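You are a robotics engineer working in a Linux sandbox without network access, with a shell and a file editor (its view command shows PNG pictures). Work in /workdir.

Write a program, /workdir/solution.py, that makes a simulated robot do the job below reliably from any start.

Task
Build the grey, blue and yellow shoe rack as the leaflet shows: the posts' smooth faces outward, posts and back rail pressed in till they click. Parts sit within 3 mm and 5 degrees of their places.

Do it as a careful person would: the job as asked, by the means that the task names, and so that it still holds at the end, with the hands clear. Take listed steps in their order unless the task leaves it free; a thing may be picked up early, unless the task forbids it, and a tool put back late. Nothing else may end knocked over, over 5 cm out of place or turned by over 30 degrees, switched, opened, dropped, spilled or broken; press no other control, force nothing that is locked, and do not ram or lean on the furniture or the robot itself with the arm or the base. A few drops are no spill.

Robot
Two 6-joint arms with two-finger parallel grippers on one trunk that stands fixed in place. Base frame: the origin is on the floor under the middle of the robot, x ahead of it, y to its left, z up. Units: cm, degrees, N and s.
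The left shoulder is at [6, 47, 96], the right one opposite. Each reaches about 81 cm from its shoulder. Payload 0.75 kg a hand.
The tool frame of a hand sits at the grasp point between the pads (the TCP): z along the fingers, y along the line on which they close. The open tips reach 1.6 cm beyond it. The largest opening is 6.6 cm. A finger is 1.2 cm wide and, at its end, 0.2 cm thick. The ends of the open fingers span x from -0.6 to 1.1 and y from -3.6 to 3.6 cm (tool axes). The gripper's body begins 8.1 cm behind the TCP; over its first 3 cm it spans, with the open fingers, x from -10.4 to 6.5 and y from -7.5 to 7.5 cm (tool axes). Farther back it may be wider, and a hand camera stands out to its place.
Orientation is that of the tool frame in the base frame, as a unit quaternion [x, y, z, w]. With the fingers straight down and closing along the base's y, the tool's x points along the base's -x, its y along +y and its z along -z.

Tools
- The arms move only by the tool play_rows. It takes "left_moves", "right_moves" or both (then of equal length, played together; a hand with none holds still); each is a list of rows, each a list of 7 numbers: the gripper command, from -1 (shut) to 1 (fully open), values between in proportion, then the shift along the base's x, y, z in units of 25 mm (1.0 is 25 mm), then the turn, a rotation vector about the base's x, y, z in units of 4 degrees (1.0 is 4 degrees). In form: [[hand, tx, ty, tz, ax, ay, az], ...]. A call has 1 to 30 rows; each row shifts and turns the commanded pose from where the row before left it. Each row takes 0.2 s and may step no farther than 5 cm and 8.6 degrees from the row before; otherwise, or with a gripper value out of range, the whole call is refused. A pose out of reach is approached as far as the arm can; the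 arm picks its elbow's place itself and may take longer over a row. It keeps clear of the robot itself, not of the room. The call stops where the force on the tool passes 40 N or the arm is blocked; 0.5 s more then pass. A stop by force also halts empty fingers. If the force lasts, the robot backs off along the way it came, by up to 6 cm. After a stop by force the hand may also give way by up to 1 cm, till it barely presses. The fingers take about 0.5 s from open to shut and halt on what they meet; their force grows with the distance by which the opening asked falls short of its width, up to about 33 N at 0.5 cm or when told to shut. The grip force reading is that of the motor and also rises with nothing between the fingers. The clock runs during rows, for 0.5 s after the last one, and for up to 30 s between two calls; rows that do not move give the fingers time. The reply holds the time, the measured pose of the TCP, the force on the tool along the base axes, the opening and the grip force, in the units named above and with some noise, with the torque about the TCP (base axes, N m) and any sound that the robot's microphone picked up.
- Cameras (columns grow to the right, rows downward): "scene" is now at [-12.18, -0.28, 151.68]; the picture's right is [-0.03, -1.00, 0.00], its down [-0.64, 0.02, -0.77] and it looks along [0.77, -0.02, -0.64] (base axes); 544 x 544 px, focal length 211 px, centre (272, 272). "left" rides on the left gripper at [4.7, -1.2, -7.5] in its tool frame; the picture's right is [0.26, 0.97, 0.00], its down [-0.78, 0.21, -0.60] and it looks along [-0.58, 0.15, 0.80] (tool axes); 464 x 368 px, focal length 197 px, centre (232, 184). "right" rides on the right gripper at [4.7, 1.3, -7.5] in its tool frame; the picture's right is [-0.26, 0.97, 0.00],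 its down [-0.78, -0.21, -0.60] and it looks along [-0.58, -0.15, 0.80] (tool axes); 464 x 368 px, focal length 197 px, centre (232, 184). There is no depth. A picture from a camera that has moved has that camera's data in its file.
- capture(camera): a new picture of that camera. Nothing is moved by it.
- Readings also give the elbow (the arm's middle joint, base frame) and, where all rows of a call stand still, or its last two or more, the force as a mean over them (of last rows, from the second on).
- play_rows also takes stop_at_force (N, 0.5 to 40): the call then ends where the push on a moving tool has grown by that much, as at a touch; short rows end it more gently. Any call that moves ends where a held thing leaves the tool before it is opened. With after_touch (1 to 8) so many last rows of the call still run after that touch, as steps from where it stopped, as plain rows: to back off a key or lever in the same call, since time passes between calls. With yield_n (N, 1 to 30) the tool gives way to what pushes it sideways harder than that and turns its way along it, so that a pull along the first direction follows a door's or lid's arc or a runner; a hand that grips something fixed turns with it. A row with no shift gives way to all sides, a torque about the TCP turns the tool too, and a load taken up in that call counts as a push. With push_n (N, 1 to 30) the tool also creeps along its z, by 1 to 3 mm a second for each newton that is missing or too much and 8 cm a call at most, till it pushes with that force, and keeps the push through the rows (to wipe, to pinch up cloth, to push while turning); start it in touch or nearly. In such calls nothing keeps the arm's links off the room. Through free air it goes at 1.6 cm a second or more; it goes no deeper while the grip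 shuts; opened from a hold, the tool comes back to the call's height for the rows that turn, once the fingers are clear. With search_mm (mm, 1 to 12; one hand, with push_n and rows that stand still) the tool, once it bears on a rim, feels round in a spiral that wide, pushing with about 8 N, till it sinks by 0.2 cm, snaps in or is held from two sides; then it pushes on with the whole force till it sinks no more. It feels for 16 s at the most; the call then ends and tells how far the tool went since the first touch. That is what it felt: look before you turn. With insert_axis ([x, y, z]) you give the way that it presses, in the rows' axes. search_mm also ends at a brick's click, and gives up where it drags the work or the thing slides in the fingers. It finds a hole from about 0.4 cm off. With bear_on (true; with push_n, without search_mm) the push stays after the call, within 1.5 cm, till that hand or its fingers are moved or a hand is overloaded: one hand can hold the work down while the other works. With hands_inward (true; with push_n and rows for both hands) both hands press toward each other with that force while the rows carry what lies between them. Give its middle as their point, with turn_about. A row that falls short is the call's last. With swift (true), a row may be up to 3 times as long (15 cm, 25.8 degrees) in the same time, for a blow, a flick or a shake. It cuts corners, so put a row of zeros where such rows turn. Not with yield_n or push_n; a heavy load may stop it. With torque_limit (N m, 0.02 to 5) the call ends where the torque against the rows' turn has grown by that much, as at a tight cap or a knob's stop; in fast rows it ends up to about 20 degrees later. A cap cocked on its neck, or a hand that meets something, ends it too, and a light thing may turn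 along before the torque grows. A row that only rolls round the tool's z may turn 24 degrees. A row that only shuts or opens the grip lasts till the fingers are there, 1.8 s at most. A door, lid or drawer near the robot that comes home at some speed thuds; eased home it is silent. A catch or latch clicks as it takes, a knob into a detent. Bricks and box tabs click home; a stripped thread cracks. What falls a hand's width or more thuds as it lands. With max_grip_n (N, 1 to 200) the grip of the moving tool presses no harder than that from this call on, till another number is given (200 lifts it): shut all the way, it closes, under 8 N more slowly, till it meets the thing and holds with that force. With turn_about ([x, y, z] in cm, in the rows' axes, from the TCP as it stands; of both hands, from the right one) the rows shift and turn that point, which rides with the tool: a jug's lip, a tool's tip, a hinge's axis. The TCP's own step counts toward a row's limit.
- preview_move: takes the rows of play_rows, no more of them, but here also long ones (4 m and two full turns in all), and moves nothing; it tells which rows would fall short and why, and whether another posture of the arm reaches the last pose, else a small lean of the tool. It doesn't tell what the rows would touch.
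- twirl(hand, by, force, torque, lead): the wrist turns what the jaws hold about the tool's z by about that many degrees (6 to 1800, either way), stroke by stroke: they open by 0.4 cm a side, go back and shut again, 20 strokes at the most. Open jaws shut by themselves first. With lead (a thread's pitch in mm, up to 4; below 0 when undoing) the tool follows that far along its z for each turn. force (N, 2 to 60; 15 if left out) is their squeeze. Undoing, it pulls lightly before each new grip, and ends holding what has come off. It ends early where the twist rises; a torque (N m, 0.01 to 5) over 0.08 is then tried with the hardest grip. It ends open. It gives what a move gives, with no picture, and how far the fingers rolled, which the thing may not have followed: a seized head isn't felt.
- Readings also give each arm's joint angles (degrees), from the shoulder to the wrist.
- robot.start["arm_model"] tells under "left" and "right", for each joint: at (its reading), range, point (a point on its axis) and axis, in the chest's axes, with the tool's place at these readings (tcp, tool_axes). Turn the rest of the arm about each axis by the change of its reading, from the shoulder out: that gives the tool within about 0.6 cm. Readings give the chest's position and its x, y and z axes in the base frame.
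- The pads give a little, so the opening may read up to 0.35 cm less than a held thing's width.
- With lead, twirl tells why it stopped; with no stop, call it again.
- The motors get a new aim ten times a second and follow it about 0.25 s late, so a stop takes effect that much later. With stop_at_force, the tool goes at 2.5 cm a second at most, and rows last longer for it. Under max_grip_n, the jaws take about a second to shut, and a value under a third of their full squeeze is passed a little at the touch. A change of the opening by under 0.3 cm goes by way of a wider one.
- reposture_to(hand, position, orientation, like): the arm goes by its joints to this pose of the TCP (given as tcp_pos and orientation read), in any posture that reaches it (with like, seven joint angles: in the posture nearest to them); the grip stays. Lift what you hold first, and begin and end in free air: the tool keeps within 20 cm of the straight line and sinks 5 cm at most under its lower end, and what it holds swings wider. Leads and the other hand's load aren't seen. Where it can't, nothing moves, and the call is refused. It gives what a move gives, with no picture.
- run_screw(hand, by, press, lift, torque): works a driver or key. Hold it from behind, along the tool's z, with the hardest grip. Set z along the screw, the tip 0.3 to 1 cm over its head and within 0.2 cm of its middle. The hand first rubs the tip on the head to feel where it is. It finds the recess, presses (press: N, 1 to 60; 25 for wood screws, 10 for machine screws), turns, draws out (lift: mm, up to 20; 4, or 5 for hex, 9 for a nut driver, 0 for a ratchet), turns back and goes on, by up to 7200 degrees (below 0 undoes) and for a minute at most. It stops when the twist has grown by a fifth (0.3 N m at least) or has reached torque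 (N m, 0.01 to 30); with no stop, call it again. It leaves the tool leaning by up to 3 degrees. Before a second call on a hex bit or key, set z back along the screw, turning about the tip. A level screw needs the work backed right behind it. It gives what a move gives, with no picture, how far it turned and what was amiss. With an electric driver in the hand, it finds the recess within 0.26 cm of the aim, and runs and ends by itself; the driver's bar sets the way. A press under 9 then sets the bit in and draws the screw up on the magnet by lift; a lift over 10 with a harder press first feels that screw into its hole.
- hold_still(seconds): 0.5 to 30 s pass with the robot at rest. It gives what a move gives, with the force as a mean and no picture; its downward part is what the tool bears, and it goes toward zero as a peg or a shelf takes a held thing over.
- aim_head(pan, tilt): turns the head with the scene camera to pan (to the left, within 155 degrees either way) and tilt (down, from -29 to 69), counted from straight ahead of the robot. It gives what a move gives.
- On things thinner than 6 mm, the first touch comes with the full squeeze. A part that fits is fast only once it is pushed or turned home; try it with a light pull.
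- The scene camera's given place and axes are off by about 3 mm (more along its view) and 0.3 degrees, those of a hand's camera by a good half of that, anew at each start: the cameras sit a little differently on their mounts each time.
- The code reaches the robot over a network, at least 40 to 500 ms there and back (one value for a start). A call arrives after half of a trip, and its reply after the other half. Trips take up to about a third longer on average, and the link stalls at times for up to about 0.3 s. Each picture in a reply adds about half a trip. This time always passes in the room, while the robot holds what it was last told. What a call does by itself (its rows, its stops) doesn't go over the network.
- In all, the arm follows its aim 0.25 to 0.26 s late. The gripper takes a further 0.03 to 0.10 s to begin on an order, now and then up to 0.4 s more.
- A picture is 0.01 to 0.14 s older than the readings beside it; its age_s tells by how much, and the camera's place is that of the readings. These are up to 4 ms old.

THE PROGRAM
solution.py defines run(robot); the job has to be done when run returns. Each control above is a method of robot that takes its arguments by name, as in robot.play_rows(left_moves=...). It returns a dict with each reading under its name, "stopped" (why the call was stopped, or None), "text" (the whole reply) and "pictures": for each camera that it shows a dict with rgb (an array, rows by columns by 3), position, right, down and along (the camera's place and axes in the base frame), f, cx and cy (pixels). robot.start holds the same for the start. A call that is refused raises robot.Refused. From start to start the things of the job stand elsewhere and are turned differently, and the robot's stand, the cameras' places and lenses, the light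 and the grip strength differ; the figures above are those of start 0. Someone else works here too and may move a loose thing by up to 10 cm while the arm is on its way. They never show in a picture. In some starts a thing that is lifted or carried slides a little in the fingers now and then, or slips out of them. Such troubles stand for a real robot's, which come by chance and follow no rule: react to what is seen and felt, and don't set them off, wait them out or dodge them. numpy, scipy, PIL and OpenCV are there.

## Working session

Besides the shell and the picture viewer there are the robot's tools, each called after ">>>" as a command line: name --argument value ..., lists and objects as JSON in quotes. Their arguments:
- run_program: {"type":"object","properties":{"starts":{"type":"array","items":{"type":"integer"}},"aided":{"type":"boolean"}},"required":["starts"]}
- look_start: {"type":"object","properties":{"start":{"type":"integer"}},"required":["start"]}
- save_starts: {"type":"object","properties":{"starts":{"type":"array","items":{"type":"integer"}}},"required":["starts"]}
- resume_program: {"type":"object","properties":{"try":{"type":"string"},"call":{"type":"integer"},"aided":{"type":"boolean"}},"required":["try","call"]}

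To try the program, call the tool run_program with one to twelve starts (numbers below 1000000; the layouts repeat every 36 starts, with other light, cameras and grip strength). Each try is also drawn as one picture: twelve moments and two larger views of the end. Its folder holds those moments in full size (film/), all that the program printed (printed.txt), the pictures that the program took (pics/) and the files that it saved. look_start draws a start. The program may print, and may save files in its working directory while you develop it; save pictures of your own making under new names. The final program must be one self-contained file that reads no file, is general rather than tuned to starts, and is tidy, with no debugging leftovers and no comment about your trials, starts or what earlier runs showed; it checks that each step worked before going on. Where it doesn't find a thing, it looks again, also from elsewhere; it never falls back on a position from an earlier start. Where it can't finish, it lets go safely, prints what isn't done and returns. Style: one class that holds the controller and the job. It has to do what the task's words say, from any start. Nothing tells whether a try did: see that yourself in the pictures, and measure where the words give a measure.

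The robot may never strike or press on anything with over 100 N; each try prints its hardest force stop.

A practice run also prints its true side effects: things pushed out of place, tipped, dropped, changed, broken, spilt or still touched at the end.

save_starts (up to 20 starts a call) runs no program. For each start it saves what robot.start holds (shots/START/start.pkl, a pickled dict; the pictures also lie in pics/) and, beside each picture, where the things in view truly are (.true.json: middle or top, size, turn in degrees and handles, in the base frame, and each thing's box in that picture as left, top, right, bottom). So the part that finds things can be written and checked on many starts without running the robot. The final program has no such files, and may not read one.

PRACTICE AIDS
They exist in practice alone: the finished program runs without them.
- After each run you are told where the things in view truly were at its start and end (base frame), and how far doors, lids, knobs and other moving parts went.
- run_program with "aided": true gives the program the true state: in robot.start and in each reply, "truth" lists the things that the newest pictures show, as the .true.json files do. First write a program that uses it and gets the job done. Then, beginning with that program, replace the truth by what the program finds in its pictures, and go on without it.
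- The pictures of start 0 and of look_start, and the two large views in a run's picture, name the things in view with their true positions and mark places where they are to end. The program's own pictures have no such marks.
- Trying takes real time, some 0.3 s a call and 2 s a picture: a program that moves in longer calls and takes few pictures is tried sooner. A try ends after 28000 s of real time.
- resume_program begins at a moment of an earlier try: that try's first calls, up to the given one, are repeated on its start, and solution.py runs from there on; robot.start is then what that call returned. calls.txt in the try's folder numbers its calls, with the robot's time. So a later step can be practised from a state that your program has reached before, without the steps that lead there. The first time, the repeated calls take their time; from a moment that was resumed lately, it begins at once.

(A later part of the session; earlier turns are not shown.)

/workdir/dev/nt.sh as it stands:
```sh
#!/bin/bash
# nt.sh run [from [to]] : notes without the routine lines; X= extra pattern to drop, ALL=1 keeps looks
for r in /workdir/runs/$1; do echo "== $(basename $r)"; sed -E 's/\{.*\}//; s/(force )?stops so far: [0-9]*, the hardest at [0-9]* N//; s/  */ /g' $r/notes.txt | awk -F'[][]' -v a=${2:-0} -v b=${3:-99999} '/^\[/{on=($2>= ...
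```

>>> run_program --starts '[1008,1009,1010,1012,1013,1014,1020,1022,1026,1029]' --aided true

```text
start 1008: the program ran to its end; ended at 330 s after 130 calls; force stops 0; side effects: gr shelf1 on the floor; picture: runs/045_start1008/film.png
truly, at the start (base frame, cm): grey rack shelf middle [47.4, 1.4, 75.7], turned -99.0 degrees; grey corner post middle [44.3, -15.8, 76.8], turned -80.0 degrees; grey corner post middle [41.3, -31.1, 83.1], turned -90.0 degrees; grey side post middle [42.4, 19.7, 83.1], turned -90.0 degrees; grey side post middle [42.4, 28.7, 83.1], turned -90.0 degrees; blue rack shelf middle [48.8, 38.8, 88.0], turned 0.0 degrees; blue corner post middle [63.0, -13.9, 75.5], turned 119.0 degrees; blue corner post middle [52.3, -31.1, 83.1], turned -90.0 degrees; blue side post middle [53.4, 19.7, 83.1], turned -90.0 degrees; blue side post middle [53.4, 28.7, 83.1], turned -90.0 degrees; yellow rack shelf middle [48.9, -42.2, 88.0], turned 0.0 degrees; yellow back rail middle [49.0, -53.1, 77.0], turned -6.0 degrees; rack parts board middle [52.9, -1.6, 76.9], turned -90.0 degrees; green football shirt middle [44.6, 54.7, 77.0], its own corners (two of the hem, then the upper outer ends) [[41.1, 55.8, 74.1], [42.1, 61.6, 74.2], [40.2, 57.9, 76.3], [48.1, 54.7, 74.1]], the middle of its top edge [48.0, 61.0, 74.2], 21% lying open
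truly, at the end (base frame, cm): grey rack shelf middle [47.4, 1.4, 75.7], turned -99.0 degrees; grey corner post middle [44.3, -15.8, 76.8], turned -80.0 degrees; grey corner post middle [41.3, -31.1, 83.1], turned -90.0 degrees; grey side post middle [42.4, 19.7, 83.1], turned -90.0 degrees; grey side post middle [42.4, 28.7, 83.1], turned -90.0 degrees; blue rack shelf middle [-13.0, 81.2, 0.8], turned 28.0 degrees; blue corner post middle [63.0, -13.9, 75.5], turned 119.0 degrees; blue corner post middle [52.3, -31.1, 83.1], turned -90.0 degrees; blue side post middle [53.4, 19.7, 83.1], turned -90.0 degrees; blue side post middle [53.4, 28.7, 83.1], turned -90.0 degrees; yellow rack shelf middle [48.9, -42.2, 88.0], turned 0.0 degrees; yellow back rail middle [49.0, -53.1, 77.0], turned -6.0 degrees
<run_path>.Trouble: the blue shelf is not to be found
cpu 45 s, 130 calls, time 330

start 1009: the program ran to its end; ended at 267 s after 100 calls; force stops 0; side effects: gr shelf2 is still touched; picture: runs/045_start1009/film.png
truly, at the start (base frame, cm): grey rack shelf middle [47.5, 8.0, 75.7], turned 91.0 degrees; grey corner post middle [39.0, -17.5, 83.1], turned -89.0 degrees; grey corner post middle [39.0, -33.0, 76.8], turned 95.0 degrees; grey side post middle [40.0, 24.4, 83.1], turned -90.0 degrees; grey side post middle [40.0, 33.4, 83.1], turned -90.0 degrees; blue rack shelf middle [46.5, 43.5, 88.0], turned 0.0 degrees; blue corner post middle [40.1, -12.2, 76.8], turned 101.0 degrees; blue corner post middle [49.9, -26.4, 83.1], turned -90.0 degrees; blue side post middle [51.0, 24.4, 83.1], turned -90.0 degrees; blue side post middle [51.0, 33.4, 83.1], turned -90.0 degrees; yellow rack shelf middle [46.5, -37.5, 88.0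], turned 0.0 degrees; yellow back rail middle [74.0, -18.6, 77.0], turned 84.0 degrees; rack parts board middle [50.5, 3.0, 76.9], turned -90.0 degrees; green football shirt middle [44.6, 59.7, 77.0], its own corners (two of the hem, then the upper outer ends) [[41.1, 60.8, 74.1], [42.1, 66.6, 74.2], [40.2, 62.9, 76.3], [48.1, 59.7, 74.1]], the middle of its top edge [47.9, 66.1, 74.2], 21% lying open
truly, at the end (base frame, cm): grey rack shelf middle [47.5, 8.0, 75.7], turned 91.0 degrees; grey corner post middle [38.9, -17.4, 83.1], turned -90.0 degrees; grey corner post middle [39.3, -33.3, 76.8], turned 105.0 degrees; grey side post middle [40.0, 24.4, 83.1], turned -90.0 degrees; grey side post middle [40.0, 33.4, 83.1], turned -90.0 degrees; blue rack shelf middle [46.5, 43.5, 88.0], turned 0.0 degrees; blue corner post middle [40.1, -12.2, 76.8], turned 101.0 degrees; blue corner post middle [50.8, -27.2, 83.3], turned -90.0 degrees; blue side post middle [51.0, 24.4, 83.1], turned -90.0 degrees; blue side post middle [51.0, 33.4, 83.1], turned -90.0 degrees; yellow rack shelf middle [46.8, 2.7, 109.3], turned -90.0 degrees; yellow back rail middle [74.0, -18.6, 77.0], turned 84.0 degrees; rack parts board middle [50.5, 3.0, 76.9], turned -90.0 degrees
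cpu 42 s, 100 calls, time 267

start 1010: the program ran to its end; ended at 328 s after 131 calls; force stops 0; side effects: gr shelf1 on the floor; picture: runs/045_start1010/film.png
truly, at the start (base frame, cm): grey rack shelf middle [50.6, -4.6, 75.7], turned -91.0 degrees; grey corner post middle [38.1, -24.7, 83.1], turned -91.0 degrees; grey side post middle [40.1, 17.0, 83.1], turned -91.0 degrees; grey side post middle [40.3, 26.0, 83.1], turned -91.0 degrees; blue rack shelf middle [47.0, 36.0, 88.0], turned -1.0 degrees; blue corner post middle [49.1, -25.0, 83.1], turned -91.0 degrees; blue corner post middle [38.2, -40.6, 76.8], turned 97.0 degrees; blue side post middle [51.1, 16.8, 83.1], turned -91.0 degrees; blue side post middle [51.3, 25.8, 83.1], turned -91.0 degrees; yellow rack shelf middle [45.2, -44.9, 88.0], turned -1.0 degrees; yellow back rail middle [59.7, -31.3, 77.9], turned -91.0 degrees; rack parts board middle [50.1, -4.5, 76.9], turned -91.0 degrees; green football shirt middle [44.6, 49.7, 77.0], its own corners (two of the hem, then the upper outer ends) [[41.1, 50.8, 74.1], [42.1, 56.6, 74.2], [40.2, 52.9, 76.3], [48.1, 49.7, 74.1]], the middle of its top edge [48.0, 56.0, 74.2], 21% lying open
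truly, at the end (base frame, cm): grey rack shelf middle [50.6, -4.6, 75.7], turned -91.0 degrees; grey corner post middle [38.1, -24.7, 83.1], turned -91.0 degrees; grey corner post middle [53.7, -52.1, 76.3], turned -58.0 degrees; grey side post middle [40.1, 17.1, 83.1], turned -91.0 degrees; grey side post middle [40.3, 26.0, 83.1], turned -91.0 degrees; blue corner post middle [49.1, -25.0, 83.1], turned -91.0 degrees; blue corner post middle [38.2, -40.6, 76.8], turned 97.0 degrees; blue side post middle [51.1, 16.8, 83.1], turned -91.0 degrees; blue side post middle [51.3, 25.8, 83.1], turned -91.0 degrees; yellow rack shelf middle [45.2, -44.9, 88.0], turned -1.0 degrees; yellow back rail middle [59.7, -31.3, 77.9], turned -91.0 degrees
<run_path>.Trouble: the blue shelf is not to be found
cpu 37 s, 131 calls, time 328

start 1012: the program ran to its end; ended at 263 s after 96 calls; force stops 0; side effects: gr shelf2 is still touched; picture: runs/045_start1012/film.png
truly, at the start (base frame, cm): grey rack shelf middle [52.6, 6.0, 75.7], turned -86.0 degrees; grey corner post middle [41.1, -11.3, 76.8], turned -84.0 degrees; grey corner post middle [38.9, -25.6, 83.1], turned -91.0 degrees; grey side post middle [41.1, 25.2, 83.1], turned -91.0 degrees; grey side post middle [41.3, 34.2, 83.1], turned -91.0 degrees; blue rack shelf middle [48.0, 44.1, 88.0], turned -1.0 degrees; blue corner post middle [50.1, -16.9, 83.1], turned -91.0 degrees; blue corner post middle [40.3, -19.4, 78.5], turned 36.0 degrees; blue side post middle [52.1, 24.9, 83.1], turned -91.0 degrees; blue side post middle [52.3, 33.9, 83.1], turned -91.0 degrees; yellow rack shelf middle [46.2, -36.8, 88.0], turned -1.0 degrees; yellow back rail middle [60.7, -23.2,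 77.9], turned -91.0 degrees; rack parts board middle [51.1, 3.6, 76.9], turned -91.0 degrees; green football shirt middle [44.6, 59.7, 77.0], its own corners (two of the hem, then the upper outer ends) [[41.1, 60.8, 74.1], [42.1, 66.6, 74.2], [40.2, 62.9, 76.3], [48.1, 59.7, 74.1]], the middle of its top edge [48.0, 66.0, 74.2], 21% lying open
truly, at the end (base frame, cm): grey rack shelf middle [52.6, 6.0, 75.7], turned -86.0 degrees; grey corner post middle [41.1, -11.3, 76.8], turned -84.0 degrees; grey corner post middle [38.8, -25.6, 83.1], turned -91.0 degrees; grey side post middle [41.1, 25.2, 83.1], turned -91.0 degrees; grey side post middle [41.3, 34.2, 83.1], turned -91.0 degrees; blue rack shelf middle [48.0, 44.1, 88.0], turned -1.0 degrees; blue corner post middle [48.7, -15.4, 83.2], turned -92.0 degrees; blue corner post middle [40.4, -19.4, 78.5], turned 36.0 degrees; blue side post middle [52.1, 24.9, 83.1], turned -91.0 degrees; blue side post middle [52.3, 33.9, 83.1], turned -91.0 degrees; yellow rack shelf middle [47.7, 3.7, 109.3], turned -91.0 degrees; yellow back rail middle [60.7, -23.2, 77.9], turned -91.0 degrees; rack parts board middle [51.1, 3.6, 76.9], turned -91.0 degrees
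cpu 36 s, 96 calls, time 263

start 1013: the program ran to its end; ended at 206 s after 67 calls; force stops 0; side effects: none; picture: runs/045_start1013/film.png
truly, at the start (base frame, cm): grey rack shelf middle [45.5, 4.9, 75.7], turned -85.0 degrees; grey corner post middle [33.9, -17.4, 83.1], turned -90.0 degrees; grey corner post middle [33.9, -26.4, 83.1], turned -90.0 degrees; grey side post middle [35.0, 24.4, 83.1], turned -90.0 degrees; grey side post middle [35.0, 33.4, 83.1], turned -90.0 degrees; blue rack shelf middle [41.5, 43.5, 88.0], turned 0.0 degrees; blue corner post middle [44.9, -17.4, 83.1], turned -90.0 degrees; blue corner post middle [43.9, -33.3, 82.9], turned -128.0 degrees; blue side post middle [46.0, 24.4, 83.1], turned -90.0 degrees; blue side post middle [46.0, 33.4, 83.1], turned -90.0 degrees; yellow rack shelf middle [41.5, -37.5, 88.0], turned 0.0 degrees; yellow back rail middle [61.7, -30.1, 76.7], turned 89.0 degrees; rack parts board middle [45.5, 3.0, 76.9], turned -90.0 degrees; green football shirt middle [39.6, 59.7, 77.0], its own corners (two of the hem, then the upper outer ends) [[36.1, 60.8, 74.1], [37.1, 66.6, 74.2], [35.2, 62.9, 76.3], [43.1, 59.7, 74.1]], the middle of its top edge [42.9, 66.1, 74.2], 21% lying open; shoe rack leaflet middle [78.3, 29.0, 87.3], turned -90.0 degrees
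truly, at the end (base frame, cm): grey rack shelf middle [45.5, 4.9, 75.7], turned -85.0 degrees; grey corner post middle [33.9, -17.4, 83.1], turned -90.0 degrees; grey corner post middle [33.9, -26.4, 83.1], turned -90.0 degrees; grey side post middle [35.0, 24.4, 83.1], turned -90.0 degrees; grey side post middle [35.0, 33.4, 83.1], turned -90.0 degrees; blue rack shelf middle [41.5, 43.5, 88.0], turned 0.0 degrees; blue corner post middle [44.9, -17.4, 83.1], turned -90.0 degrees; blue corner post middle [48.7, -32.7, 77.5], turned -83.0 degrees; blue side post middle [46.0, 24.4, 83.1], turned -90.0 degrees; blue side post middle [46.0, 33.4, 83.1], turned -90.0 degrees; yellow rack shelf middle [52.7, -67.1, 74.8], turned -112.0 degrees; yellow back rail middle [61.7, -30.1, 76.7], turned 89.0 degrees
<run_path>.Trouble: the yellow shelf lies where no hand can move it
cpu 75 s, 67 calls, time 169

start 1014: the program ran to its end; ended at 265 s after 97 calls; force stops 0; side effects: gr shelf2 is still touched; picture: runs/045_start1014/film.png
truly, at the start (base frame, cm): grey rack shelf middle [45.9, 12.2, 75.7], turned -166.0 degrees; grey corner post middle [37.0, -11.2, 83.1], turned -86.0 degrees; grey corner post middle [37.7, -20.2, 83.1], turned -86.0 degrees; grey side post middle [35.2, 30.6, 83.1], turned -86.0 degrees; grey side post middle [34.6, 39.5, 83.1], turned -86.0 degrees; blue rack shelf middle [40.4, 50.1, 88.0], turned 4.0 degrees; blue corner post middle [48.0, -10.5, 83.1], turned -86.0 degrees; blue corner post middle [51.1, -16.6, 78.5], turned -42.0 degrees; blue side post middle [46.2, 31.3, 83.1], turned -86.0 degrees; blue side post middle [45.6, 40.3, 83.1], turned -86.0 degrees; yellow rack shelf middle [46.0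, -30.7, 88.0], turned 4.0 degrees; yellow back rail middle [59.1, -15.8, 77.9], turned -86.0 degrees; rack parts board middle [47.2, 10.0, 76.9], turned -86.0 degrees; green football shirt middle [39.6, 64.7, 77.0], its own corners (two of the hem, then the upper outer ends) [[36.1, 65.8, 74.1], [37.1, 71.6, 74.2], [35.2, 67.9, 76.3], [43.1, 64.7, 74.1]], the middle of its top edge [43.0, 71.0, 74.2], 21% lying open
truly, at the end (base frame, cm): grey rack shelf middle [45.9, 12.0, 75.7], turned -166.0 degrees; grey corner post middle [37.0, -11.2, 83.1], turned -86.0 degrees; grey corner post middle [37.7, -20.2, 83.1], turned -86.0 degrees; grey side post middle [35.2, 31.4, 83.1], turned -86.0 degrees; grey side post middle [34.6, 39.5, 83.1], turned -86.0 degrees; blue rack shelf middle [40.4, 50.1, 88.0], turned 4.0 degrees; blue corner post middle [48.0, -10.5, 83.1], turned -86.0 degrees; blue corner post middle [51.1, -16.6, 78.5], turned -42.0 degrees; blue side post middle [46.2, 31.3, 83.1], turned -86.0 degrees; blue side post middle [45.6, 40.3, 83.1], turned -86.0 degrees; yellow rack shelf middle [43.1, 9.9, 109.0], turned 95.0 degrees; yellow back rail middle [59.1, -15.8, 77.9], turned -86.0 degrees; rack parts board middle [47.2, 10.0, 76.9], turned -86.0 degrees
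cpu 37 s, 97 calls, time 265

start 1020: the program ran to its end; ended at 200 s after 70 calls; force stops 0; side effects: none; picture: runs/045_start1020/film.png
truly, at the start (base frame, cm): grey rack shelf middle [47.8, 3.9, 75.7], turned -173.0 degrees; grey corner post middle [37.7, -16.2, 76.9], turned 94.0 degrees; grey corner post middle [36.1, -29.9, 83.1], turned -88.0 degrees; grey side post middle [35.4, 20.9, 83.1], turned -88.0 degrees; grey side post middle [35.1, 29.9, 83.1], turned -88.0 degrees; blue rack shelf middle [41.2, 40.2, 88.0], turned 2.0 degrees; blue corner post middle [47.6, -21.3, 83.3], turned -88.0 degrees; blue corner post middle [45.0, -29.8, 78.5], turned -28.0 degrees; blue side post middle [46.4, 21.3, 83.1], turned -88.0 degrees; blue side post middle [46.1, 30.3, 83.1], turned -88.0 degrees; yellow rack shelf middle [44.0, -40.7, 88.0], turned 2.0 degrees; yellow back rail middle [57.7, -26.2, 77.9], turned -88.0 degrees; green football shirt middle [39.6, 54.7, 77.0], its own corners (two of the hem, then the upper outer ends) [[36.1, 55.8, 74.1], [37.1, 61.6, 74.2], [35.2, 57.9, 76.3], [43.1, 54.7, 74.1]], the middle of its top edge [43.0, 61.0, 74.2], 21% lying open; rack parts board middle [46.6, -0.1, 76.9], turned -88.0 degrees; green football shirt middle [59.4, 59.3, 77.0], its own corners (two of the hem, then the upper outer ends) [[62.9, 58.2, 74.1], [61.9, 52.4, 74.2], [63.8, 56.1, 76.3], [55.9, 59.3, 74.1]], the middle of its top edge [56.0, 53.0, 74.2], 21% lying open; shoe rack leaflet middle [82.4, 22.6, 87.3], turned -88.0 degrees
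truly, at the end (base frame, cm): grey rack shelf middle [47.8, 3.9, 75.7], turned -173.0 degrees; grey corner post middle [37.7, -16.2, 76.9], turned 94.0 degrees; grey corner post middle [36.1, -29.9, 83.1], turned -88.0 degrees; grey side post middle [35.4, 20.9, 83.1], turned -88.0 degrees; grey side post middle [35.1, 29.9, 83.1], turned -88.0 degrees; blue rack shelf middle [41.2, 40.2, 88.0], turned 2.0 degrees; blue corner post middle [47.6, -21.3, 83.3], turned -88.0 degrees; blue corner post middle [45.0, -29.8, 78.5], turned -28.0 degrees; blue side post middle [46.4, 21.3, 83.1], turned -88.0 degrees; blue side post middle [46.1, 30.3, 83.1], turned -88.0 degrees; yellow rack shelf middle [78.8, -51.7, 74.8], turned -36.0 degrees; yellow back rail middle [57.7, -26.2, 77.9], turned -88.0 degrees; green football shirt middle [39.6, 54.7, 77.0], its own corners (two of the hem, then the upper outer ends) [[36.1, 55.8, 74.1], [37.1, 61.6, 74.2], [35.2, 57.9, 76.3], [43.1, 54.7, 74.1]], the middle of its top edge [43.0, 61.0, 74.2], 21% lying open
<run_path>.Trouble: the yellow shelf lies where no hand can move it
cpu 60 s, 70 calls, time 175

start 1022: the program ran to its end; ended at 252 s after 105 calls; force stops 0; side effects: gr shelf2 is still touched; picture: runs/045_start1022/film.png
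truly, at the start (base frame, cm): grey rack shelf middle [42.9, 2.2, 75.7], turned 12.0 degrees; grey corner post middle [36.5, -20.7, 83.1], turned -88.0 degrees; grey corner post middle [36.8, -29.7, 83.1], turned -88.0 degrees; grey side post middle [36.3, 21.1, 83.1], turned -88.0 degrees; grey side post middle [36.0, 30.1, 83.1], turned -88.0 degrees; blue rack shelf middle [42.2, 40.4, 88.0], turned 2.0 degrees; blue corner post middle [47.5, -20.4, 83.1], turned -88.0 degrees; blue corner post middle [47.8, -29.4, 83.1], turned -88.0 degrees; blue side post middle [47.3, 21.4, 83.1], turned -88.0 degrees; blue side post middle [47.0, 30.4, 83.1], turned -88.0 degrees; yellow rack shelf middle [44.7, -40.6, 88.0], turned 2.0 degrees; yellow back rail middle [46.9, -53.3, 77.0], turned -2.0 degrees; rack parts board middle [47.5, 0.0, 76.9], turned -88.0 degrees; green football shirt middle [39.6, 54.7, 77.0], its own corners (two of the hem, then the upper outer ends) [[36.1, 55.8, 74.1], [37.1, 61.6, 74.2], [35.2, 57.9, 76.3], [43.1, 54.7, 74.1]], the middle of its top edge [43.0, 61.0, 74.2], 21% lying open; green football shirt middle [59.4, 59.3, 77.0], its own corners (two of the hem, then the upper outer ends) [[62.9, 58.2, 74.1], [61.9, 52.4, 74.2], [63.8, 56.1, 76.3], [55.9, 59.3, 74.1]], the middle of its top edge [56.0, 53.0, 74.2], 21% lying open; shoe rack leaflet middle [81.8, 21.4, 87.3], turned -98.0 degrees
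truly, at the end (base frame, cm): grey rack shelf middle [42.9, 2.2, 75.7], turned 12.0 degrees; grey corner post middle [36.5, -20.7, 83.1], turned -88.0 degrees; grey corner post middle [36.8, -29.7, 83.1], turned -88.0 degrees; grey side post middle [36.3, 21.1, 83.1], turned -88.0 degrees; grey side post middle [36.0, 30.1, 83.1], turned -88.0 degrees; blue rack shelf middle [42.2, 40.4, 88.0], turned 2.0 degrees; blue corner post middle [48.4, -21.2, 83.3], turned -89.0 degrees; blue corner post middle [47.8, -29.4, 83.1], turned -88.0 degrees; blue side post middle [47.3, 21.4, 83.1], turned -88.0 degrees; blue side post middle [47.0, 30.4, 83.1], turned -88.0 degrees; yellow rack shelf middle [43.9, 0.4, 109.3], turned -88.0 degrees; yellow back rail middle [46.9, -53.3, 77.0], turned -2.0 degrees; rack parts board middle [47.5, 0.0, 76.9], turned -88.0 degrees
cpu 35 s, 105 calls, time 252

start 1026: the program ran to its end; ended at 212 s after 56 calls; force stops 0; side effects: none; picture: runs/045_start1026/film.png
truly, at the start (base frame, cm): grey rack shelf middle [45.8, -9.9, 75.7], turned -91.0 degrees; grey corner post middle [33.4, -30.2, 83.1], turned -91.0 degrees; grey corner post middle [33.3, -39.2, 83.1], turned -91.0 degrees; grey side post middle [35.1, 11.6, 83.1], turned -91.0 degrees; grey side post middle [35.3, 20.6, 83.1], turned -91.0 degrees; blue rack shelf middle [41.9, 30.6, 88.0], turned -1.0 degrees; blue corner post middle [44.4, -30.4, 83.1], turned -91.0 degrees; blue corner post middle [44.3, -39.4, 83.1], turned -91.0 degrees; blue side post middle [46.1, 11.4, 83.1], turned -91.0 degrees; blue side post middle [46.3, 20.4, 83.1], turned -91.0 degrees; yellow rack shelf middle [40.7, -50.4, 88.0], turned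 -1.0 degrees; yellow back rail middle [55.1, -36.6, 77.9], turned -91.0 degrees; rack parts board middle [45.3, -9.9, 76.9], turned -91.0 degrees; green football shirt middle [39.6, 44.7, 77.0], its own corners (two of the hem, then the upper outer ends) [[36.1, 45.8, 74.1], [37.1, 51.6, 74.2], [35.2, 47.9, 76.3], [43.1, 44.7, 74.1]], the middle of its top edge [43.0, 51.0, 74.2], 21% lying open
truly, at the end (base frame, cm): grey rack shelf middle [45.9, -10.0, 75.7], turned -91.0 degrees; grey corner post middle [33.4, -30.2, 83.1], turned -91.0 degrees; grey corner post middle [33.3, -39.2, 83.1], turned -91.0 degrees; grey side post middle [35.1, 11.6, 83.1], turned -91.0 degrees; grey side post middle [35.3, 20.6, 83.1], turned -91.0 degrees; blue rack shelf middle [41.9, 30.6, 88.0], turned -1.0 degrees; blue corner post middle [44.4, -30.4, 83.1], turned -91.0 degrees; blue corner post middle [44.3, -39.4, 83.1], turned -91.0 degrees; blue side post middle [54.3, 17.2, 75.3], turned 120.0 degrees; blue side post middle [46.2, 20.5, 83.1], turned -91.0 degrees; yellow rack shelf middle [46.3, -0.3, 77.4], turned -151.0 degrees; yellow back rail middle [55.1, -36.6, 77.9], turned -91.0 degrees; green football shirt middle [39.6, 44.7, 77.0], its own corners (two of the hem, then the upper outer ends) [[36.1, 45.8, 74.1], [37.1, 51.6, 74.2], [35.2, 47.9, 76.3], [43.1, 44.7, 74.1]], the middle of its top edge [43.0, 51.0, 74.2], 21% lying open
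<run_path>.Trouble: the yellow shelf lies where no hand can move it
cpu 96 s, 56 calls, time 150

start 1029: the program ran to its end; ended at 282 s after 101 calls; force stops 0; side effects: gr shelf2 is still touched; picture: runs/045_start1029/film.png
truly, at the start (base frame, cm): grey rack shelf middle [52.3, -2.0, 75.7], turned -5.0 degrees; grey corner post middle [33.9, -22.4, 83.1], turned -90.0 degrees; grey corner post middle [36.3, -37.5, 82.8], turned -130.0 degrees; grey side post middle [35.0, 19.4, 83.1], turned -90.0 degrees; grey side post middle [35.0, 28.4, 83.1], turned -90.0 degrees; blue rack shelf middle [41.5, 38.5, 88.0], turned 0.0 degrees; blue corner post middle [45.9, -16.1, 75.9], turned 115.0 degrees; blue corner post middle [44.9, -31.4, 83.1], turned -90.0 degrees; blue side post middle [46.0, 19.4, 83.1], turned -90.0 degrees; blue side post middle [46.0, 28.4, 83.1], turned -90.0 degrees; yellow rack shelf middle [41.5, -42.5, 88.0], turned 0.0 degrees; yellow back rail middle [76.1, -18.7, 77.0], turned 109.0 degrees; rack parts board middle [45.5, -2.0, 76.9], turned -90.0 degrees
truly, at the end (base frame, cm): grey rack shelf middle [52.3, -2.0, 75.7], turned -5.0 degrees; grey corner post middle [33.9, -22.4, 83.1], turned -90.0 degrees; grey corner post middle [36.5, -39.5, 82.0], turned -141.0 degrees; grey side post middle [35.0, 19.4, 83.1], turned -90.0 degrees; grey side post middle [35.0, 28.4, 83.1], turned -90.0 degrees; blue rack shelf middle [41.5, 38.5, 88.0], turned 0.0 degrees; blue corner post middle [45.9, -16.1, 75.9], turned 115.0 degrees; blue corner post middle [45.7, -32.2, 83.3], turned -90.0 degrees; blue side post middle [46.0, 19.4, 83.1], turned -90.0 degrees; blue side post middle [46.0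, 28.4, 83.1], turned -90.0 degrees; yellow rack shelf middle [41.9, -1.6, 109.4], turned 90.0 degrees; yellow back rail middle [76.1, -18.7, 77.0], turned 109.0 degrees; rack parts board middle [45.5, -2.0, 76.9], turned -90.0 degrees
cpu 28 s, 101 calls, time 281
```

```bash
cd /workdir && ALL=1 X="look|holder|lines|found|ERR|MARK|play|TRUTH|base " W=170 dev/nt.sh "045_*"
```

```text
== 045_start1008
[6] orient 0.71/0.14(45) 0.39/0.14(47) 0.98/0.95(43) 0.40/0.09(47)
[24] orient 0.90/0.89(518) 0.42/0.17(552) 0.64/0.11(553) 0.51/0.21(501)
[40] take left blue shelf [ 1.5 -11.4 -0.8] [0. 1. 0.] 1.7 at [51. 38. 99.] [ 0. 0. -1.]
[43] width 1.66
[48] DROP at [ 44.67 35.35 119.41] 0.01
[48] TROUBLE the blue shelf has slipped out of the fingers
[50] board 0.91 0.91 [-0.02 -0.06 0.04] [ 0.01 -0.02 0.04]
[58] orient 0.24/0.25(42) 0.21/0.22(55) 0.19/0.09(75) 0.18/0.15(71) 0.18/0.08(65) 0.16/0.13(63) 0.20/0.18(45) 0.19/0.12(58)
[58] shelf 0.26 0.23 0.13 0.24 [43.51 34.19 83.53] 79.75573892607495 -14.70852883231773
[58] TRUE ([-13.0, 81.2, 0.8], 0, 28.0)
[60] board 0.90 0.90 [-0.02 -0.1 0.05] [-0.02 -0.04 0.12]
[67] orient 0.36/0.25(130) 0.29/0.17(144) 0.34/0.17(138) 0.32/0.15(136) 0.42/0.00(0) 0.37/0.00(0) 0.41/0.00(0) 0.38/0.00(0)
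[67] shelf 0.36 0.23 0.13 0.42 [45.18 7.53 84.52] 177.18101500303234 -15.663050808676442
[67] TRUE ([-13.0, 81.2, 0.8], 0, 28.0)
[69] board 0.89 0.90 [ 0.04 -0.11 0.03] [-0. -0.02 0.12]
[76] orient 0.31/0.21(125) 0.20/0.07(161) 0.28/0.15(172) 0.22/0.11(181) 0.34/0.00(0) 0.27/0.00(0) 0.34/0.00(0) 0.27/0.00(0)
[76] shelf 0.31 0.23 0.20 0.34 [44.64 6.7 85.88] 168.18733923462892 147.0250959678268
[76] TRUE ([-13.0, 81.2, 0.8], 0, 28.0)
[78] board 0.90 0.90 [ 0.02 -0.05 0.03] [-0.02 -0.02 0.09]
[85] orient 0.30/0.31(112) 0.21/0.13(146) 0.22/0.11(150) 0.19/0.13(121) 0.28/0.00(0) 0.23/0.00(0) 0.27/0.00(0) 0.24/0.00(0)
[85] shelf 0.29 0.25 0.23 0.28 [45.66 8.04 87.09] 140.1021751444363 -58.87816734406441
[85] TRUE ([-13.0, 81.2, 0.8], 0, 28.0)
[87] board 0.89 0.90 [ 0.05 -0.12 0.04] [-0.01 -0.02 0.12]
[94] orient 0.26/0.24(117) 0.23/0.17(147) 0.23/0.10(142) 0.20/0.10(133) 0.28/0.00(0) 0.22/0.00(0) 0.29/0.00(0) 0.23/0.00(0)
[94] shelf 0.27 0.23 0.18 0.29 [43.21 6.86 87.19] 150.51402394868063 107.21852011976654
[94] TRUE ([-13.0, 81.2, 0.8], 0, 28.0)
[96] board 0.89 0.90 [ 0.08 -0.13 0.04] [-0.01 -0.04 0.17]
[103] orient 0.21/0.17(152) 0.20/0.17(160) 0.21/0.20(160) 0.16/0.06(164) 0.23/0.00(0) 0.20/0.00(0) 0.23/0.00(0) 0.20/0.00(0)
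[103] shelf 0.21 0.20 0.20 0.23 [44.31 -7.38 90.7 ] 164.35175837979833 80.25602346389262
[103] TRUE ([-13.0, 81.2, 0.8], 0, 28.0)
[105] board 0.90 0.89 [-0.05 -0.06 0.04] [-0.02 -0.03 0.1 ]
[112] orient 0.32/0.22(186) 0.27/0.18(203) 0.32/0.15(180) 0.25/0.13(231) 0.37/0.00(0) 0.29/0.00(0) 0.37/0.00(0) 0.31/0.00(0)
[112] shelf 0.34 0.25 0.19 0.37 [46.77 6.67 85.88] 155.1635299363158 58.75772021347005
[112] TRUE ([-13.0, 81.2, 0.8], 0, 28.0)
[114] board 0.90 0.90 [ 0.04 -0.12 0.04] [ 0. -0.02 0.13]
[121] orient 0.28/0.26(114) 0.26/0.18(135) 0.27/0.22(127) 0.20/0.07(146) 0.33/0.00(0) 0.29/0.00(0) 0.33/0.00(0) 0.26/0.00(0)
[121] shelf 0.28 0.22 0.16 0.33 [47.07 6.7 84.17] 172.7829731149576 50.110727473043134
[121] TRUE ([-13.0, 81.2, 0.8], 0, 28.0)
[123] board 0.89 0.90 [ 0.02 -0.17 0.04] [ 0. -0.02 0.12]
[130] orient 0.30/0.29(149) 0.25/0.14(164) 0.24/0.09(149) 0.24/0.15(157) 0.30/0.00(0) 0.29/0.00(0) 0.29/0.00(0) 0.27/0.00(0)
[130] shelf 0.30 0.20 0.17 0.30 [44.71 7.64 88.3 ] 162.43806161485776 -59.74079944751589
[130] TRUE ([-13.0, 81.2, 0.8], 0, 28.0)
[130] Traceback (most recent call last):
== 045_start1009
[6] orient 0.95/0.91(40) 0.71/0.29(41) 0.77/0.36(38) 0.60/0.29(41)
[24] orient 0.93/0.87(523) 0.58/0.32(429) 0.72/0.23(447) 0.58/0.17(407)
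[39] take right yellow shelf [ 1.5 -11.4 -0.8] [0. 1. 0.] 1.7 at [ 48. -38. 99.] [ 0. -0. -1.]
[44] width 1.67
[49] DROP at [ 39.45 -23.19 115.3 ] 0.01
[49] TROUBLE the yellow shelf has slipped out of the fingers
[51] board 0.83 0.85 [-0.18 -0.04 0.07] [-0. -0.05 0.11]
[59] orient 0.75/0.23(147) 0.66/0.54(156) 0.89/0.72(132) 0.68/0.36(137) 0.90/0.54(38) 0.71/0.69(58) 0.88/0.44(45) 0.76/0.70(54)
[59] shelf 0.76 0.76 0.76 0.89 [ 38.19 -22.07 87.68] 49.08386994647373 -161.7479360194554
[59] TRUE ([37.9, -21.4, 87.1], 131, 18.0)
[63] take right yellow shelf [ 1.5 -11.4 -0.8] [-0.4 0.9 0. ] 1.7 at [ 34. -15. 96.] [ 0.5 -0.5 -0.7]
[68] width 1.65
[75] take left yellow shelf [-1.5 11.4 -0.8] [-0. -1. 0.] 1.7 at [ 43. 8. 101.] [-0.1 -1. 0.1]
[83] width 1.66
[87] TROUBLE may be the wrong way round
[88] board 0.87 0.89 [-0.19 -0.11 0.03] [-0.02 -0.05 0.15]
[96] orient 0.85/0.78(230) 0.55/0.26(341) 0.58/0.05(272) 0.69/0.55(291) 0.92/0.00(0) 0.80/0.00(0) 0.94/0.00(0) 0.84/0.00(0)
[96] inspect 0.8488098071783745 [-0.71 -0.4 0.13] [-0.08 -0.27 -0.62]
[100] RESULT [ 47.04 3.18 109.14] 0 89 [([46.8, 2.7, 109.3], 179, -90.0)]
== 045_start1010
[6] orient 0.74/0.21(48) 0.61/0.33(49) 0.98/0.93(45) 0.62/0.33(49)
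[24] orient 0.92/0.91(379) 0.45/0.13(447) 0.64/0.13(479) 0.48/0.11(434)
[36] take left blue shelf [ 1.5 -11.4 -0.8] [0. 1. 0.] 1.7 at [48. 36. 99.] [ 0. 0. -1.]
[41] width 1.68
[47] DROP at [ 27.96 10.96 126.6 ] 0.0
[47] TROUBLE the blue shelf has slipped out of the fingers
[49] board 0.95 0.96 [-0.08 0. 0.03] [0.01 0.07 0.05]
[57] orient 0.44/0.31(165) 0.40/0.24(148) 0.37/0.14(154) 0.36/0.15(144) 0.52/0.00(0) 0.46/0.00(0) 0.53/0.00(0) 0.45/0.00(0)
[57] shelf 0.43 0.21 0.09 0.53 [42.83 -1.97 86.07] 177.86697169693915 -170.6621454463554
[57] TRUE ([-7.5, 74.7, 0.8], 180, 131.0)
[59] board 0.95 0.95 [-0.08 0.09 0.03] [0.02 0.06 0.22]
[66] orient 0.29/0.32(19) 0.27/0.08(12) 0.27/0.17(12) 0.29/0.00(0) 0.23/0.13(108) 0.24/0.11(112) 0.25/0.20(97) 0.25/0.12(110)
[66] shelf 0.26 0.25 0.12 0.29 [52.18 36.25 91. ] 86.71399497270177 -90.96388560471826
[66] TRUE ([-7.5, 74.7, 0.8], 180, 131.0)
[68] board 0.95 0.95 [-0.11 0.09 0.04] [0.01 0.06 0.19]
[75] orient 0.39/0.29(199) 0.26/0.18(198) 0.36/0.18(196) 0.26/0.12(191) 0.45/0.00(0) 0.28/0.00(0) 0.43/0.00(0) 0.27/0.00(0)
[75] shelf 0.40 0.18 0.17 0.45 [41.98 0.62 89.16] 177.86217527967398 14.404820421665804
[75] TRUE ([-7.5, 74.7, 0.8], 180, 131.0)
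[77] board 0.94 0.95 [-0.07 0.1 0.04] [0.02 0.05 0.18]
[85] orient 0.50/0.00(0) 0.37/0.00(0) 0.49/0.00(0) 0.39/0.00(0) 0.34/0.11(51) 0.29/0.10(48) 0.35/0.10(48) 0.33/0.15(41)
[85] shelf 0.49 0.36 0.13 0.50 [46.6 40.51 90.91] 92.93958014790154 -2.857715961147354
[85] TRUE ([-7.5, 74.7, 0.8], 180, 131.0)
[87] board 0.95 0.95 [-0.15 0.17 0.03] [0. 0.06 0.13]
[95] orient 0.36/0.21(165) 0.26/0.24(173) 0.33/0.18(168) 0.26/0.25(178) 0.40/0.00(0) 0.27/0.00(0) 0.40/0.00(0) 0.27/0.00(0)
[95] shelf 0.35 0.31 0.11 0.40 [41.4 -6.95 97.39] 172.3475405572189 -88.72555263885897
[95] TRUE ([-7.5, 74.7, 0.8], 180, 131.0)
[97] board 0.95 0.94 [-0.26 0.2 0.03] [0.01 0.06 0.18]
[104] orient 0.46/0.39(138) 0.42/0.33(163) 0.39/0.17(149) 0.35/0.16(161) 0.50/0.00(0) 0.45/0.00(0) 0.50/0.00(0) 0.44/0.00(0)
[104] shelf 0.45 0.29 0.07 0.50 [50.19 -3.28 82.49] 152.02953313228574 -58.248442265833454
[104] TRUE ([-7.5, 74.7, 0.8], 180, 131.0)
[106] board 0.95 0.95 [-0.17 0.11 0.04] [0.02 0.05 0.19]
[113] orient 0.51/0.00(0) 0.33/0.00(0) 0.47/0.00(0) 0.38/0.00(0) 0.33/0.15(51) 0.33/0.18(49) 0.33/0.11(48) 0.31/0.11(41)
[113] shelf 0.49 0.30 0.17 0.51 [46.95 40.64 90.68] 93.09644361819774 -2.7323864275158125
[113] TRUE ([-7.5, 74.7, 0.8], 180, 131.0)
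[115] board 0.94 0.95 [-0.35 0.23 0.03] [0.02 0.06 0.24]
[122] orient 0.26/0.18(128) 0.23/0.13(150) 0.26/0.15(143) 0.25/0.21(147) 0.32/0.00(0) 0.26/0.00(0) 0.33/0.00(0) 0.27/0.00(0)
[122] shelf 0.26 0.25 0.19 0.33 [49.69 -9.42 84.52] 146.06159359340506 57.749465665903436
[122] TRUE ([-7.5, 74.7, 0.8], 180, 131.0)
[124] board 0.95 0.95 [-0.2 0.07 0.04] [0. 0.05 0.23]
[131] orient 0.34/0.00(0) 0.30/0.00(0) 0.32/0.00(0) 0.31/0.00(0) 0.22/0.21(75) 0.24/0.17(58) 0.22/0.12(50) 0.28/0.21(54)
[131] shelf 0.29 0.25 0.16 0.34 [46.22 30.46 85.63] 86.19288379065271 -13.055045997233604
[131] TRUE ([-7.5, 74.7, 0.8], 180, 131.0)
[131] Traceback (most recent call last):
== 045_start1012
[6] orient 0.75/0.23(40) 0.66/0.34(42) 1.00/1.00(38) 0.69/0.48(42)
[24] orient 0.94/0.99(413) 0.53/0.14(349) 0.66/0.16(507) 0.50/0.16(475)
[35] take right yellow shelf [ 1.5 -11.4 -0.8] [0. 1. 0.] 1.7 at [ 48. -37. 99.] [ 0. -0. -1.]
[40] width 1.67
[45] DROP at [ 53.78 -28.13 119.94] 0.0
[45] TROUBLE the yellow shelf has slipped out of the fingers
[47] board 0.86 0.89 [-0.07 -0.02 0.06] [ 0.01 -0.02 0.09]
[55] orient 0.68/0.32(216) 0.66/0.20(221) 0.68/0.29(188) 0.81/0.68(210) 0.78/0.28(47) 0.77/0.34(60) 0.78/0.34(48) 0.84/0.56(55)
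[55] shelf 0.69 0.69 0.57 0.81 [ 47.55 -24.66 87.1 ] 41.965065199069855 -83.25196627430478
[55] TRUE ([46.5, -24.0, 86.6], 138, 89.0)
[58] take right yellow shelf [ -1.5 -11.4 -0.8] [0. 1. 0.] 1.7 at [ 37. -25. 92.] [ 0.9 0.2 -0.4]
[64] width 1.64
[72] take left yellow shelf [-1.5 11.4 -0.8] [-0. -1. 0.] 1.7 at [ 51. 8. 102.] [-0.2 -1. -0. ]
[79] width 1.64
[83] TROUBLE may be the wrong way round
[84] board 0.95 0.94 [-0.05 -0.14 0.03] [-0.02 -0.03 0.01]
[92] orient 0.88/0.73(293) 0.61/0.29(372) 0.65/0.04(369) 0.63/0.40(379) 0.95/0.00(0) 0.79/0.00(0) 0.95/0.00(0) 0.78/0.00(0)
[92] inspect 0.8800942918730945 [-0.28 -0.43 -0.05] [0.14 0.23 3.79]
[96] RESULT [ 48.08 3.92 109.26] 0 89 [([47.7, 3.7, 109.3], 179, -91.0)]
== 045_start1013
[6] orient 0.74/0.19(42) 0.62/0.34(43) 1.00/1.00(40) 0.64/0.42(43)
[25] orient 0.96/0.98(397) 0.52/0.23(433) 0.68/0.17(521) 0.45/0.14(454)
[38] take right yellow shelf [ 1.5 -11.4 -0.8] [0. 1. 0.] 1.7 at [ 43. -37. 99.] [ 0. -0. -1.]
[43] width 1.64
[48] DROP at [ 59.23 -51.99 111.81] 0.01
[48] TROUBLE the yellow shelf has slipped out of the fingers
[50] board 0.92 0.92 [-0.06 -0.04 0.05] [ 0. -0.03 -0.06]
[58] orient 0.97/1.00(222) 0.43/0.15(274) 0.72/0.20(229) 0.48/0.12(221) 0.97/0.00(0) 0.63/0.00(0) 0.95/0.00(0) 0.59/0.00(0)
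[58] shelf 0.97 0.97 0.97 0.97 [ 53.04 -67.18 75.69] 0.22276492871646913 -111.85081161043253
[58] TRUE ([52.7, -67.1, 74.8], 0, -112.0)
[58] TROUBLE the yellow shelf lies where no hand can move it
[60] board 0.92 0.91 [-0.04 -0.09 0.04] [-0. 0. 0.04]
[60] TROUBLE the yellow shelf lies where no hand can move it
[61] board 0.91 0.92 [-0.04 -0.08 0.04] [-0. -0. 0.04]
[61] TROUBLE the yellow shelf lies where no hand can move it
[62] board 0.90 0.91 [-0.04 -0.09 0.04] [-0. 0. 0.03]
[62] TROUBLE the yellow shelf lies where no hand can move it
[63] board 0.91 0.92 [-0.05 -0.09 0.05] [ 0. -0.02 0.03]
[63] TROUBLE the yellow shelf lies where no hand can move it
[64] board 0.91 0.92 [-0.05 -0.08 0.05] [-0.01 -0.02 0.03]
[64] TROUBLE the yellow shelf lies where no hand can move it
[65] board 0.90 0.91 [-0.06 -0.09 0.05] [-0. -0.02 0.03]
[65] TROUBLE the yellow shelf lies where no hand can move it
[66] board 0.91 0.92 [-0.06 -0.07 0.05] [-0.03 -0.03 0.01]
[66] TROUBLE the yellow shelf lies where no hand can move it
[67] board 0.91 0.91 [-0.05 -0.07 0.04] [-0.03 -0.02 0.02]
[67] TROUBLE the yellow shelf lies where no hand can move it
[67] Traceback (most recent call last):
== 045_start1014
[6] orient 0.97/0.90(49) 0.48/0.11(45) 0.74/0.23(50) 0.48/0.12(48)
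[25] orient 0.92/0.92(482) 0.46/0.11(426) 0.70/0.21(406) 0.51/0.28(534)
[32] take right yellow shelf [-10.9 -1.5 -0.8] [0.9 0.4 0. ] 1.7 at [ 35. -32. 90.] [ 0.9 0.1 -0.4]
[37] width 1.67
[43] DROP at [ 44.84 -0.52 109.3 ] 0.02
[43] TROUBLE the yellow shelf has slipped out of the fingers
[45] board 0.88 0.88 [-0.08 -0.11 0.11] [-0.01 -0.02 0.1 ]
[52] orient 0.87/0.78(287) 0.51/0.23(280) 0.66/0.08(246) 0.65/0.45(317) 0.90/0.00(0) 0.76/0.00(0) 0.91/0.00(0) 0.77/0.00(0)
[52] shelf 0.87 0.86 0.86 0.87 [23.79 20.34 83.1 ] 17.719123044861448 153.86513296970773
[52] TRUE ([23.6, 20.4, 82.0], 163, -27.0)
[57] take right yellow shelf [-9.5 11.4 -0.8] [ 0.4 -0.9 0. ] 1.7 at [28. 7. 82.] [-0. 1. -0.3]
[63] width 1.83
[69] TROUBLE may be the wrong way round
[70] board 0.93 0.94 [-0.03 -0.19 0.04] [-0.04 -0.02 0.17]
[77] orient 0.86/0.80(175) 0.58/0.33(162) 0.64/0.06(245) 0.53/0.16(148) 0.84/0.40(62) 0.64/0.48(62) 0.88/0.87(46) 0.63/0.54(28)
[77] inspect 0.8772789993628258 [-1.58 1.02 -2.09] [176.86 27.53 3.33]
[84] take left yellow shelf [10.9 1.5 -0.8] [-1. 0. 0.] 1.7 at [33. 0. 99.] [ 1. -0. -0.1]
[90] width 1.63
[97] RESULT [ 43.35 9.64 108.83] 4 96 [([43.1, 9.9, 109.0], 4, 95.0)]
== 045_start1020
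[6] orient 0.94/0.85(49) 0.45/0.04(45) 0.76/0.29(49) 0.48/0.11(48)
[25] orient 0.92/0.89(472) 0.46/0.07(393) 0.70/0.20(446) 0.51/0.24(459)
[40] take right yellow shelf [ 1.5 -11.4 -0.8] [0. 1. 0.] 1.7 at [ 46. -41. 99.] [-0. -0. -1.]
[46] width 1.67
[51] DROP at [ 66.64 -35.36 110.96] 0.0
[51] TROUBLE the yellow shelf has slipped out of the fingers
[53] board 0.94 0.95 [-0.03 -0.05 0.06] [-0.04 0.01 0.09]
[61] orient 0.94/0.84(215) 0.42/0.07(209) 0.74/0.16(219) 0.41/0.10(255) 0.96/0.00(0) 0.51/0.00(0) 0.96/0.00(0) 0.57/0.00(0)
[61] shelf 0.94 0.94 0.93 0.94 [ 78.99 -51.78 75.31] 0.5075339745057872 -36.10499086054199
[61] TRUE ([78.8, -51.7, 74.8], 0, -36.0)
[61] TROUBLE the yellow shelf lies where no hand can move it
[63] board 0.95 0.95 [ 0.02 -0.12 0.05] [-0.01 0.03 0.22]
[63] TROUBLE the yellow shelf lies where no hand can move it
[64] board 0.95 0.95 [ 0.02 -0.12 0.05] [-0.01 0.03 0.22]
[64] TROUBLE the yellow shelf lies where no hand can move it
[65] board 0.95 0.95 [ 0.01 -0.11 0.06] [-0.02 0.01 0.22]
[65] TROUBLE the yellow shelf lies where no hand can move it
[66] board 0.95 0.95 [ 0.01 -0.11 0.06] [-0.02 0.01 0.21]
[66] TROUBLE the yellow shelf lies where no hand can move it
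[67] board 0.96 0.96 [ 0. -0.1 0.06] [-0.03 -0. 0.2 ]
[67] TROUBLE the yellow shelf lies where no hand can move it
[68] board 0.95 0.95 [ 0.01 -0.11 0.05] [-0.04 0.02 0.2 ]
[68] TROUBLE the yellow shelf lies where no hand can move it
[69] board 0.95 0.95 [ 0.03 -0.11 0.05] [-0.02 0.03 0.21]
[69] TROUBLE the yellow shelf lies where no hand can move it
[70] board 0.95 0.95 [ 0.01 -0.11 0.05] [-0.02 0.02 0.21]
[70] TROUBLE the yellow shelf lies where no hand can move it
[70] Traceback (most recent call last):
== 045_start1022
[6] orient 0.97/0.91(44) 0.49/0.21(43) 0.77/0.30(44) 0.46/0.05(41)
[24] orient 0.93/0.94(494) 0.42/0.11(460) 0.71/0.22(454) 0.45/0.13(442)
[31] take right yellow shelf [ 1.5 -11.4 -0.8] [0. 1. 0.] 1.7 at [ 46. -41. 99.] [ 0. -0. -1.]
[36] width 1.68
[42] DROP at [ 45.81 -13.12 109.17] 0.0
[42] TROUBLE the yellow shelf has slipped out of the fingers
[44] board 0.85 0.87 [-0.1 0.01 0.08] [-0.06 -0.01 0.1 ]
[52] orient 0.84/0.85(250) 0.53/0.34(214) 0.60/0.08(230) 0.50/0.25(224) 0.84/0.00(0) 0.64/0.00(0) 0.83/0.00(0) 0.62/0.00(0)
[52] shelf 0.83 0.83 0.82 0.84 [52.18 -4.93 78.88] 2.277056005874157 8.028746277780538
[52] TRUE ([52.1, -4.9, 78.0], 178, -172.0)
[54] take right yellow shelf [ 5. -11.4 -0.8] [0. 1. 0.] 1.7 at [ 59. -15. 80.] [-0.1 0.8 -0.6]
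[58] width 6.57
[58] TROUBLE the right hand has missed the yellow shelf
[60] board 0.91 0.93 [-0.05 0.04 0.08] [-0.02 0. 0.08]
[62] take right yellow shelf [ 5. -11.4 -0.8] [0. 1. 0.] 1.7 at [ 59. -15. 79.] [-0.1 0.7 -0.7]
[66] width 6.57
[66] TROUBLE the right hand has missed the yellow shelf
[68] board 0.94 0.93 [-0.02 -0. 0.07] [-0.04 0.02 0.04]
[70] take right yellow shelf [ 5. -11.4 -0.8] [0. 1. 0.] 1.7 at [ 59. -15. 79.] [-0.1 0.7 -0.7]
[74] width 3.1
[75] SHORT right 24 right hand : row 20 (row 20: the arm is stretched; short by 1.0 cm and 0.0 degrees)
[83] take left yellow shelf [-1.5 11.4 -0.8] [-0. -1. 0.] 1.7 at [ 46. 2. 102.] [ 0.1 -1. 0.1]
[89] width 1.67
[92] TROUBLE may be the wrong way round
[93] board 0.86 0.88 [-0.09 -0.03 0.05] [-0.01 -0.04 -0.15]
[101] orient 0.87/0.91(167) 0.62/0.35(255) 0.62/0.09(300) 0.62/0.40(189) 0.88/0.00(0) 0.76/0.17(15) 0.88/0.00(0) 0.74/0.48(25)
[101] inspect 0.8673305629357714 [-1. 0.37 -0. ] [-0.1 0.72 -1.36]
[105] RESULT [ 43.97 0.36 109.27] 0 92 [([43.9, 0.4, 109.3], 180, -88.0)]
== 045_start1026
[6] orient 0.72/0.19(47) 0.64/0.39(49) 0.98/1.00(45) 0.66/0.43(49)
[25] orient 0.93/0.95(448) 0.43/0.11(444) 0.67/0.12(464) 0.52/0.24(434)
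[28] take right yellow shelf [ 1.5 -11.4 -0.8] [0. 1. 0.] 1.7 at [ 42. -50. 99.] [ 0. -0. -1.]
[32] width 1.64
[38] DROP at [ 43.32 -7.33 108.59] 0.01
[38] TROUBLE the yellow shelf has slipped out of the fingers
[40] board 0.89 0.90 [-0.08 -0.02 0.04] [-0.02 -0.02 0.08]
[47] orient 0.95/0.94(256) 0.46/0.07(202) 0.69/0.10(211) 0.52/0.30(225) 0.96/0.00(0) 0.59/0.00(0) 0.95/0.00(0) 0.60/0.00(0)
[47] shelf 0.96 0.95 0.95 0.95 [46.21 0.19 78.21] 0.3554201692842674 -150.92309641811016
[47] TRUE ([46.3, -0.3, 77.4], 0, -151.0)
[47] TROUBLE the yellow shelf lies where no hand can move it
[49] board 0.94 0.94 [-0.13 -0.18 0.05] [-0.02 -0.01 0. ]
[49] TROUBLE the yellow shelf lies where no hand can move it
[50] board 0.94 0.94 [-0.13 -0.18 0.05] [-0.02 -0.01 0. ]
[50] TROUBLE the yellow shelf lies where no hand can move it
[51] board 0.94 0.95 [-0.13 -0.18 0.05] [-0.01 -0.02 0. ]
[51] TROUBLE the yellow shelf lies where no hand can move it
[52] board 0.94 0.95 [-0.12 -0.19 0.05] [ 0.01 -0. 0.01]
[52] TROUBLE the yellow shelf lies where no hand can move it
[53] board 0.95 0.95 [-0.12 -0.18 0.04] [-0.02 0.01 -0. ]
[53] TROUBLE the yellow shelf lies where no hand can move it
[54] board 0.94 0.95 [-0.13 -0.18 0.05] [-0.01 -0.01 0. ]
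[54] TROUBLE the yellow shelf lies where no hand can move it
[55] board 0.94 0.94 [-0.13 -0.18 0.05] [-0.01 0. 0. ]
[55] TROUBLE the yellow shelf lies where no hand can move it
[56] board 0.94 0.94 [-0.13 -0.19 0.05] [ 0.01 -0.01 0.02]
[56] TROUBLE the yellow shelf lies where no hand can move it
[56] Traceback (most recent call last):
== 045_start1029
[6] orient 0.94/0.93(45) 0.51/0.30(43) 0.75/0.39(45) 0.50/0.26(41)
[24] orient 0.84/0.91(280) 0.45/0.23(372) 0.58/0.16(386) 0.42/0.10(311)
[41] take right yellow shelf [ 1.5 -11.4 -0.8] [0. 1. 0.] 1.7 at [ 43. -43. 99.] [ 0. -0. -1.]
[47] width 1.65
[52] DROP at [ 33.47 -32.2 125.01] 0.0
[52] TROUBLE the yellow shelf has slipped out of the fingers
[54] board 0.71 0.73 [-0.07 0.05 -0. ] [-0. 0.01 -0.06]
[63] orient 0.87/0.80(216) 0.43/0.17(189) 0.64/0.11(215) 0.45/0.11(182) 0.91/0.00(0) 0.60/0.00(0) 0.92/0.00(0) 0.67/0.00(0)
[63] shelf 0.88 0.41 0.39 0.87 [ 32.96 -38.81 86.83] 31.069518778827888 -53.938258846725375
[63] TRUE ([33.2, -38.9, 86.1], 31, -49.0)
[67] take right yellow shelf [10.9 1.5 -0.8] [-0.9 0.4 0. ] 1.7 at [ 41. -46. 90.] [-0.3 0.8 -0.5]
[71] width 1.63
[78] take left yellow shelf [-1.5 11.4 -0.8] [-0. -1. 0.] 1.7 at [35. 3. 99.] [ 0.7 -0.7 -0.2]
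[86] width 1.67
[88] TROUBLE may be the wrong way round
[89] board 0.91 0.92 [ 0.01 -0.08 0.03] [-0.01 0. 0.04]
[97] orient 0.86/0.83(242) 0.46/0.27(351) 0.64/0.05(288) 0.41/0.14(283) 0.87/0.00(0) 0.52/0.50(18) 0.85/0.00(0) 0.49/0.48(23)
[97] inspect 0.8617887351126481 [-0.47 0.01 0.11] [-0.05 -0.31 -3.35]
[101] RESULT [ 41.73 -1.78 109.46] 1 90 [([41.9, -1.6, 109.4], 0, 90.0)]
```

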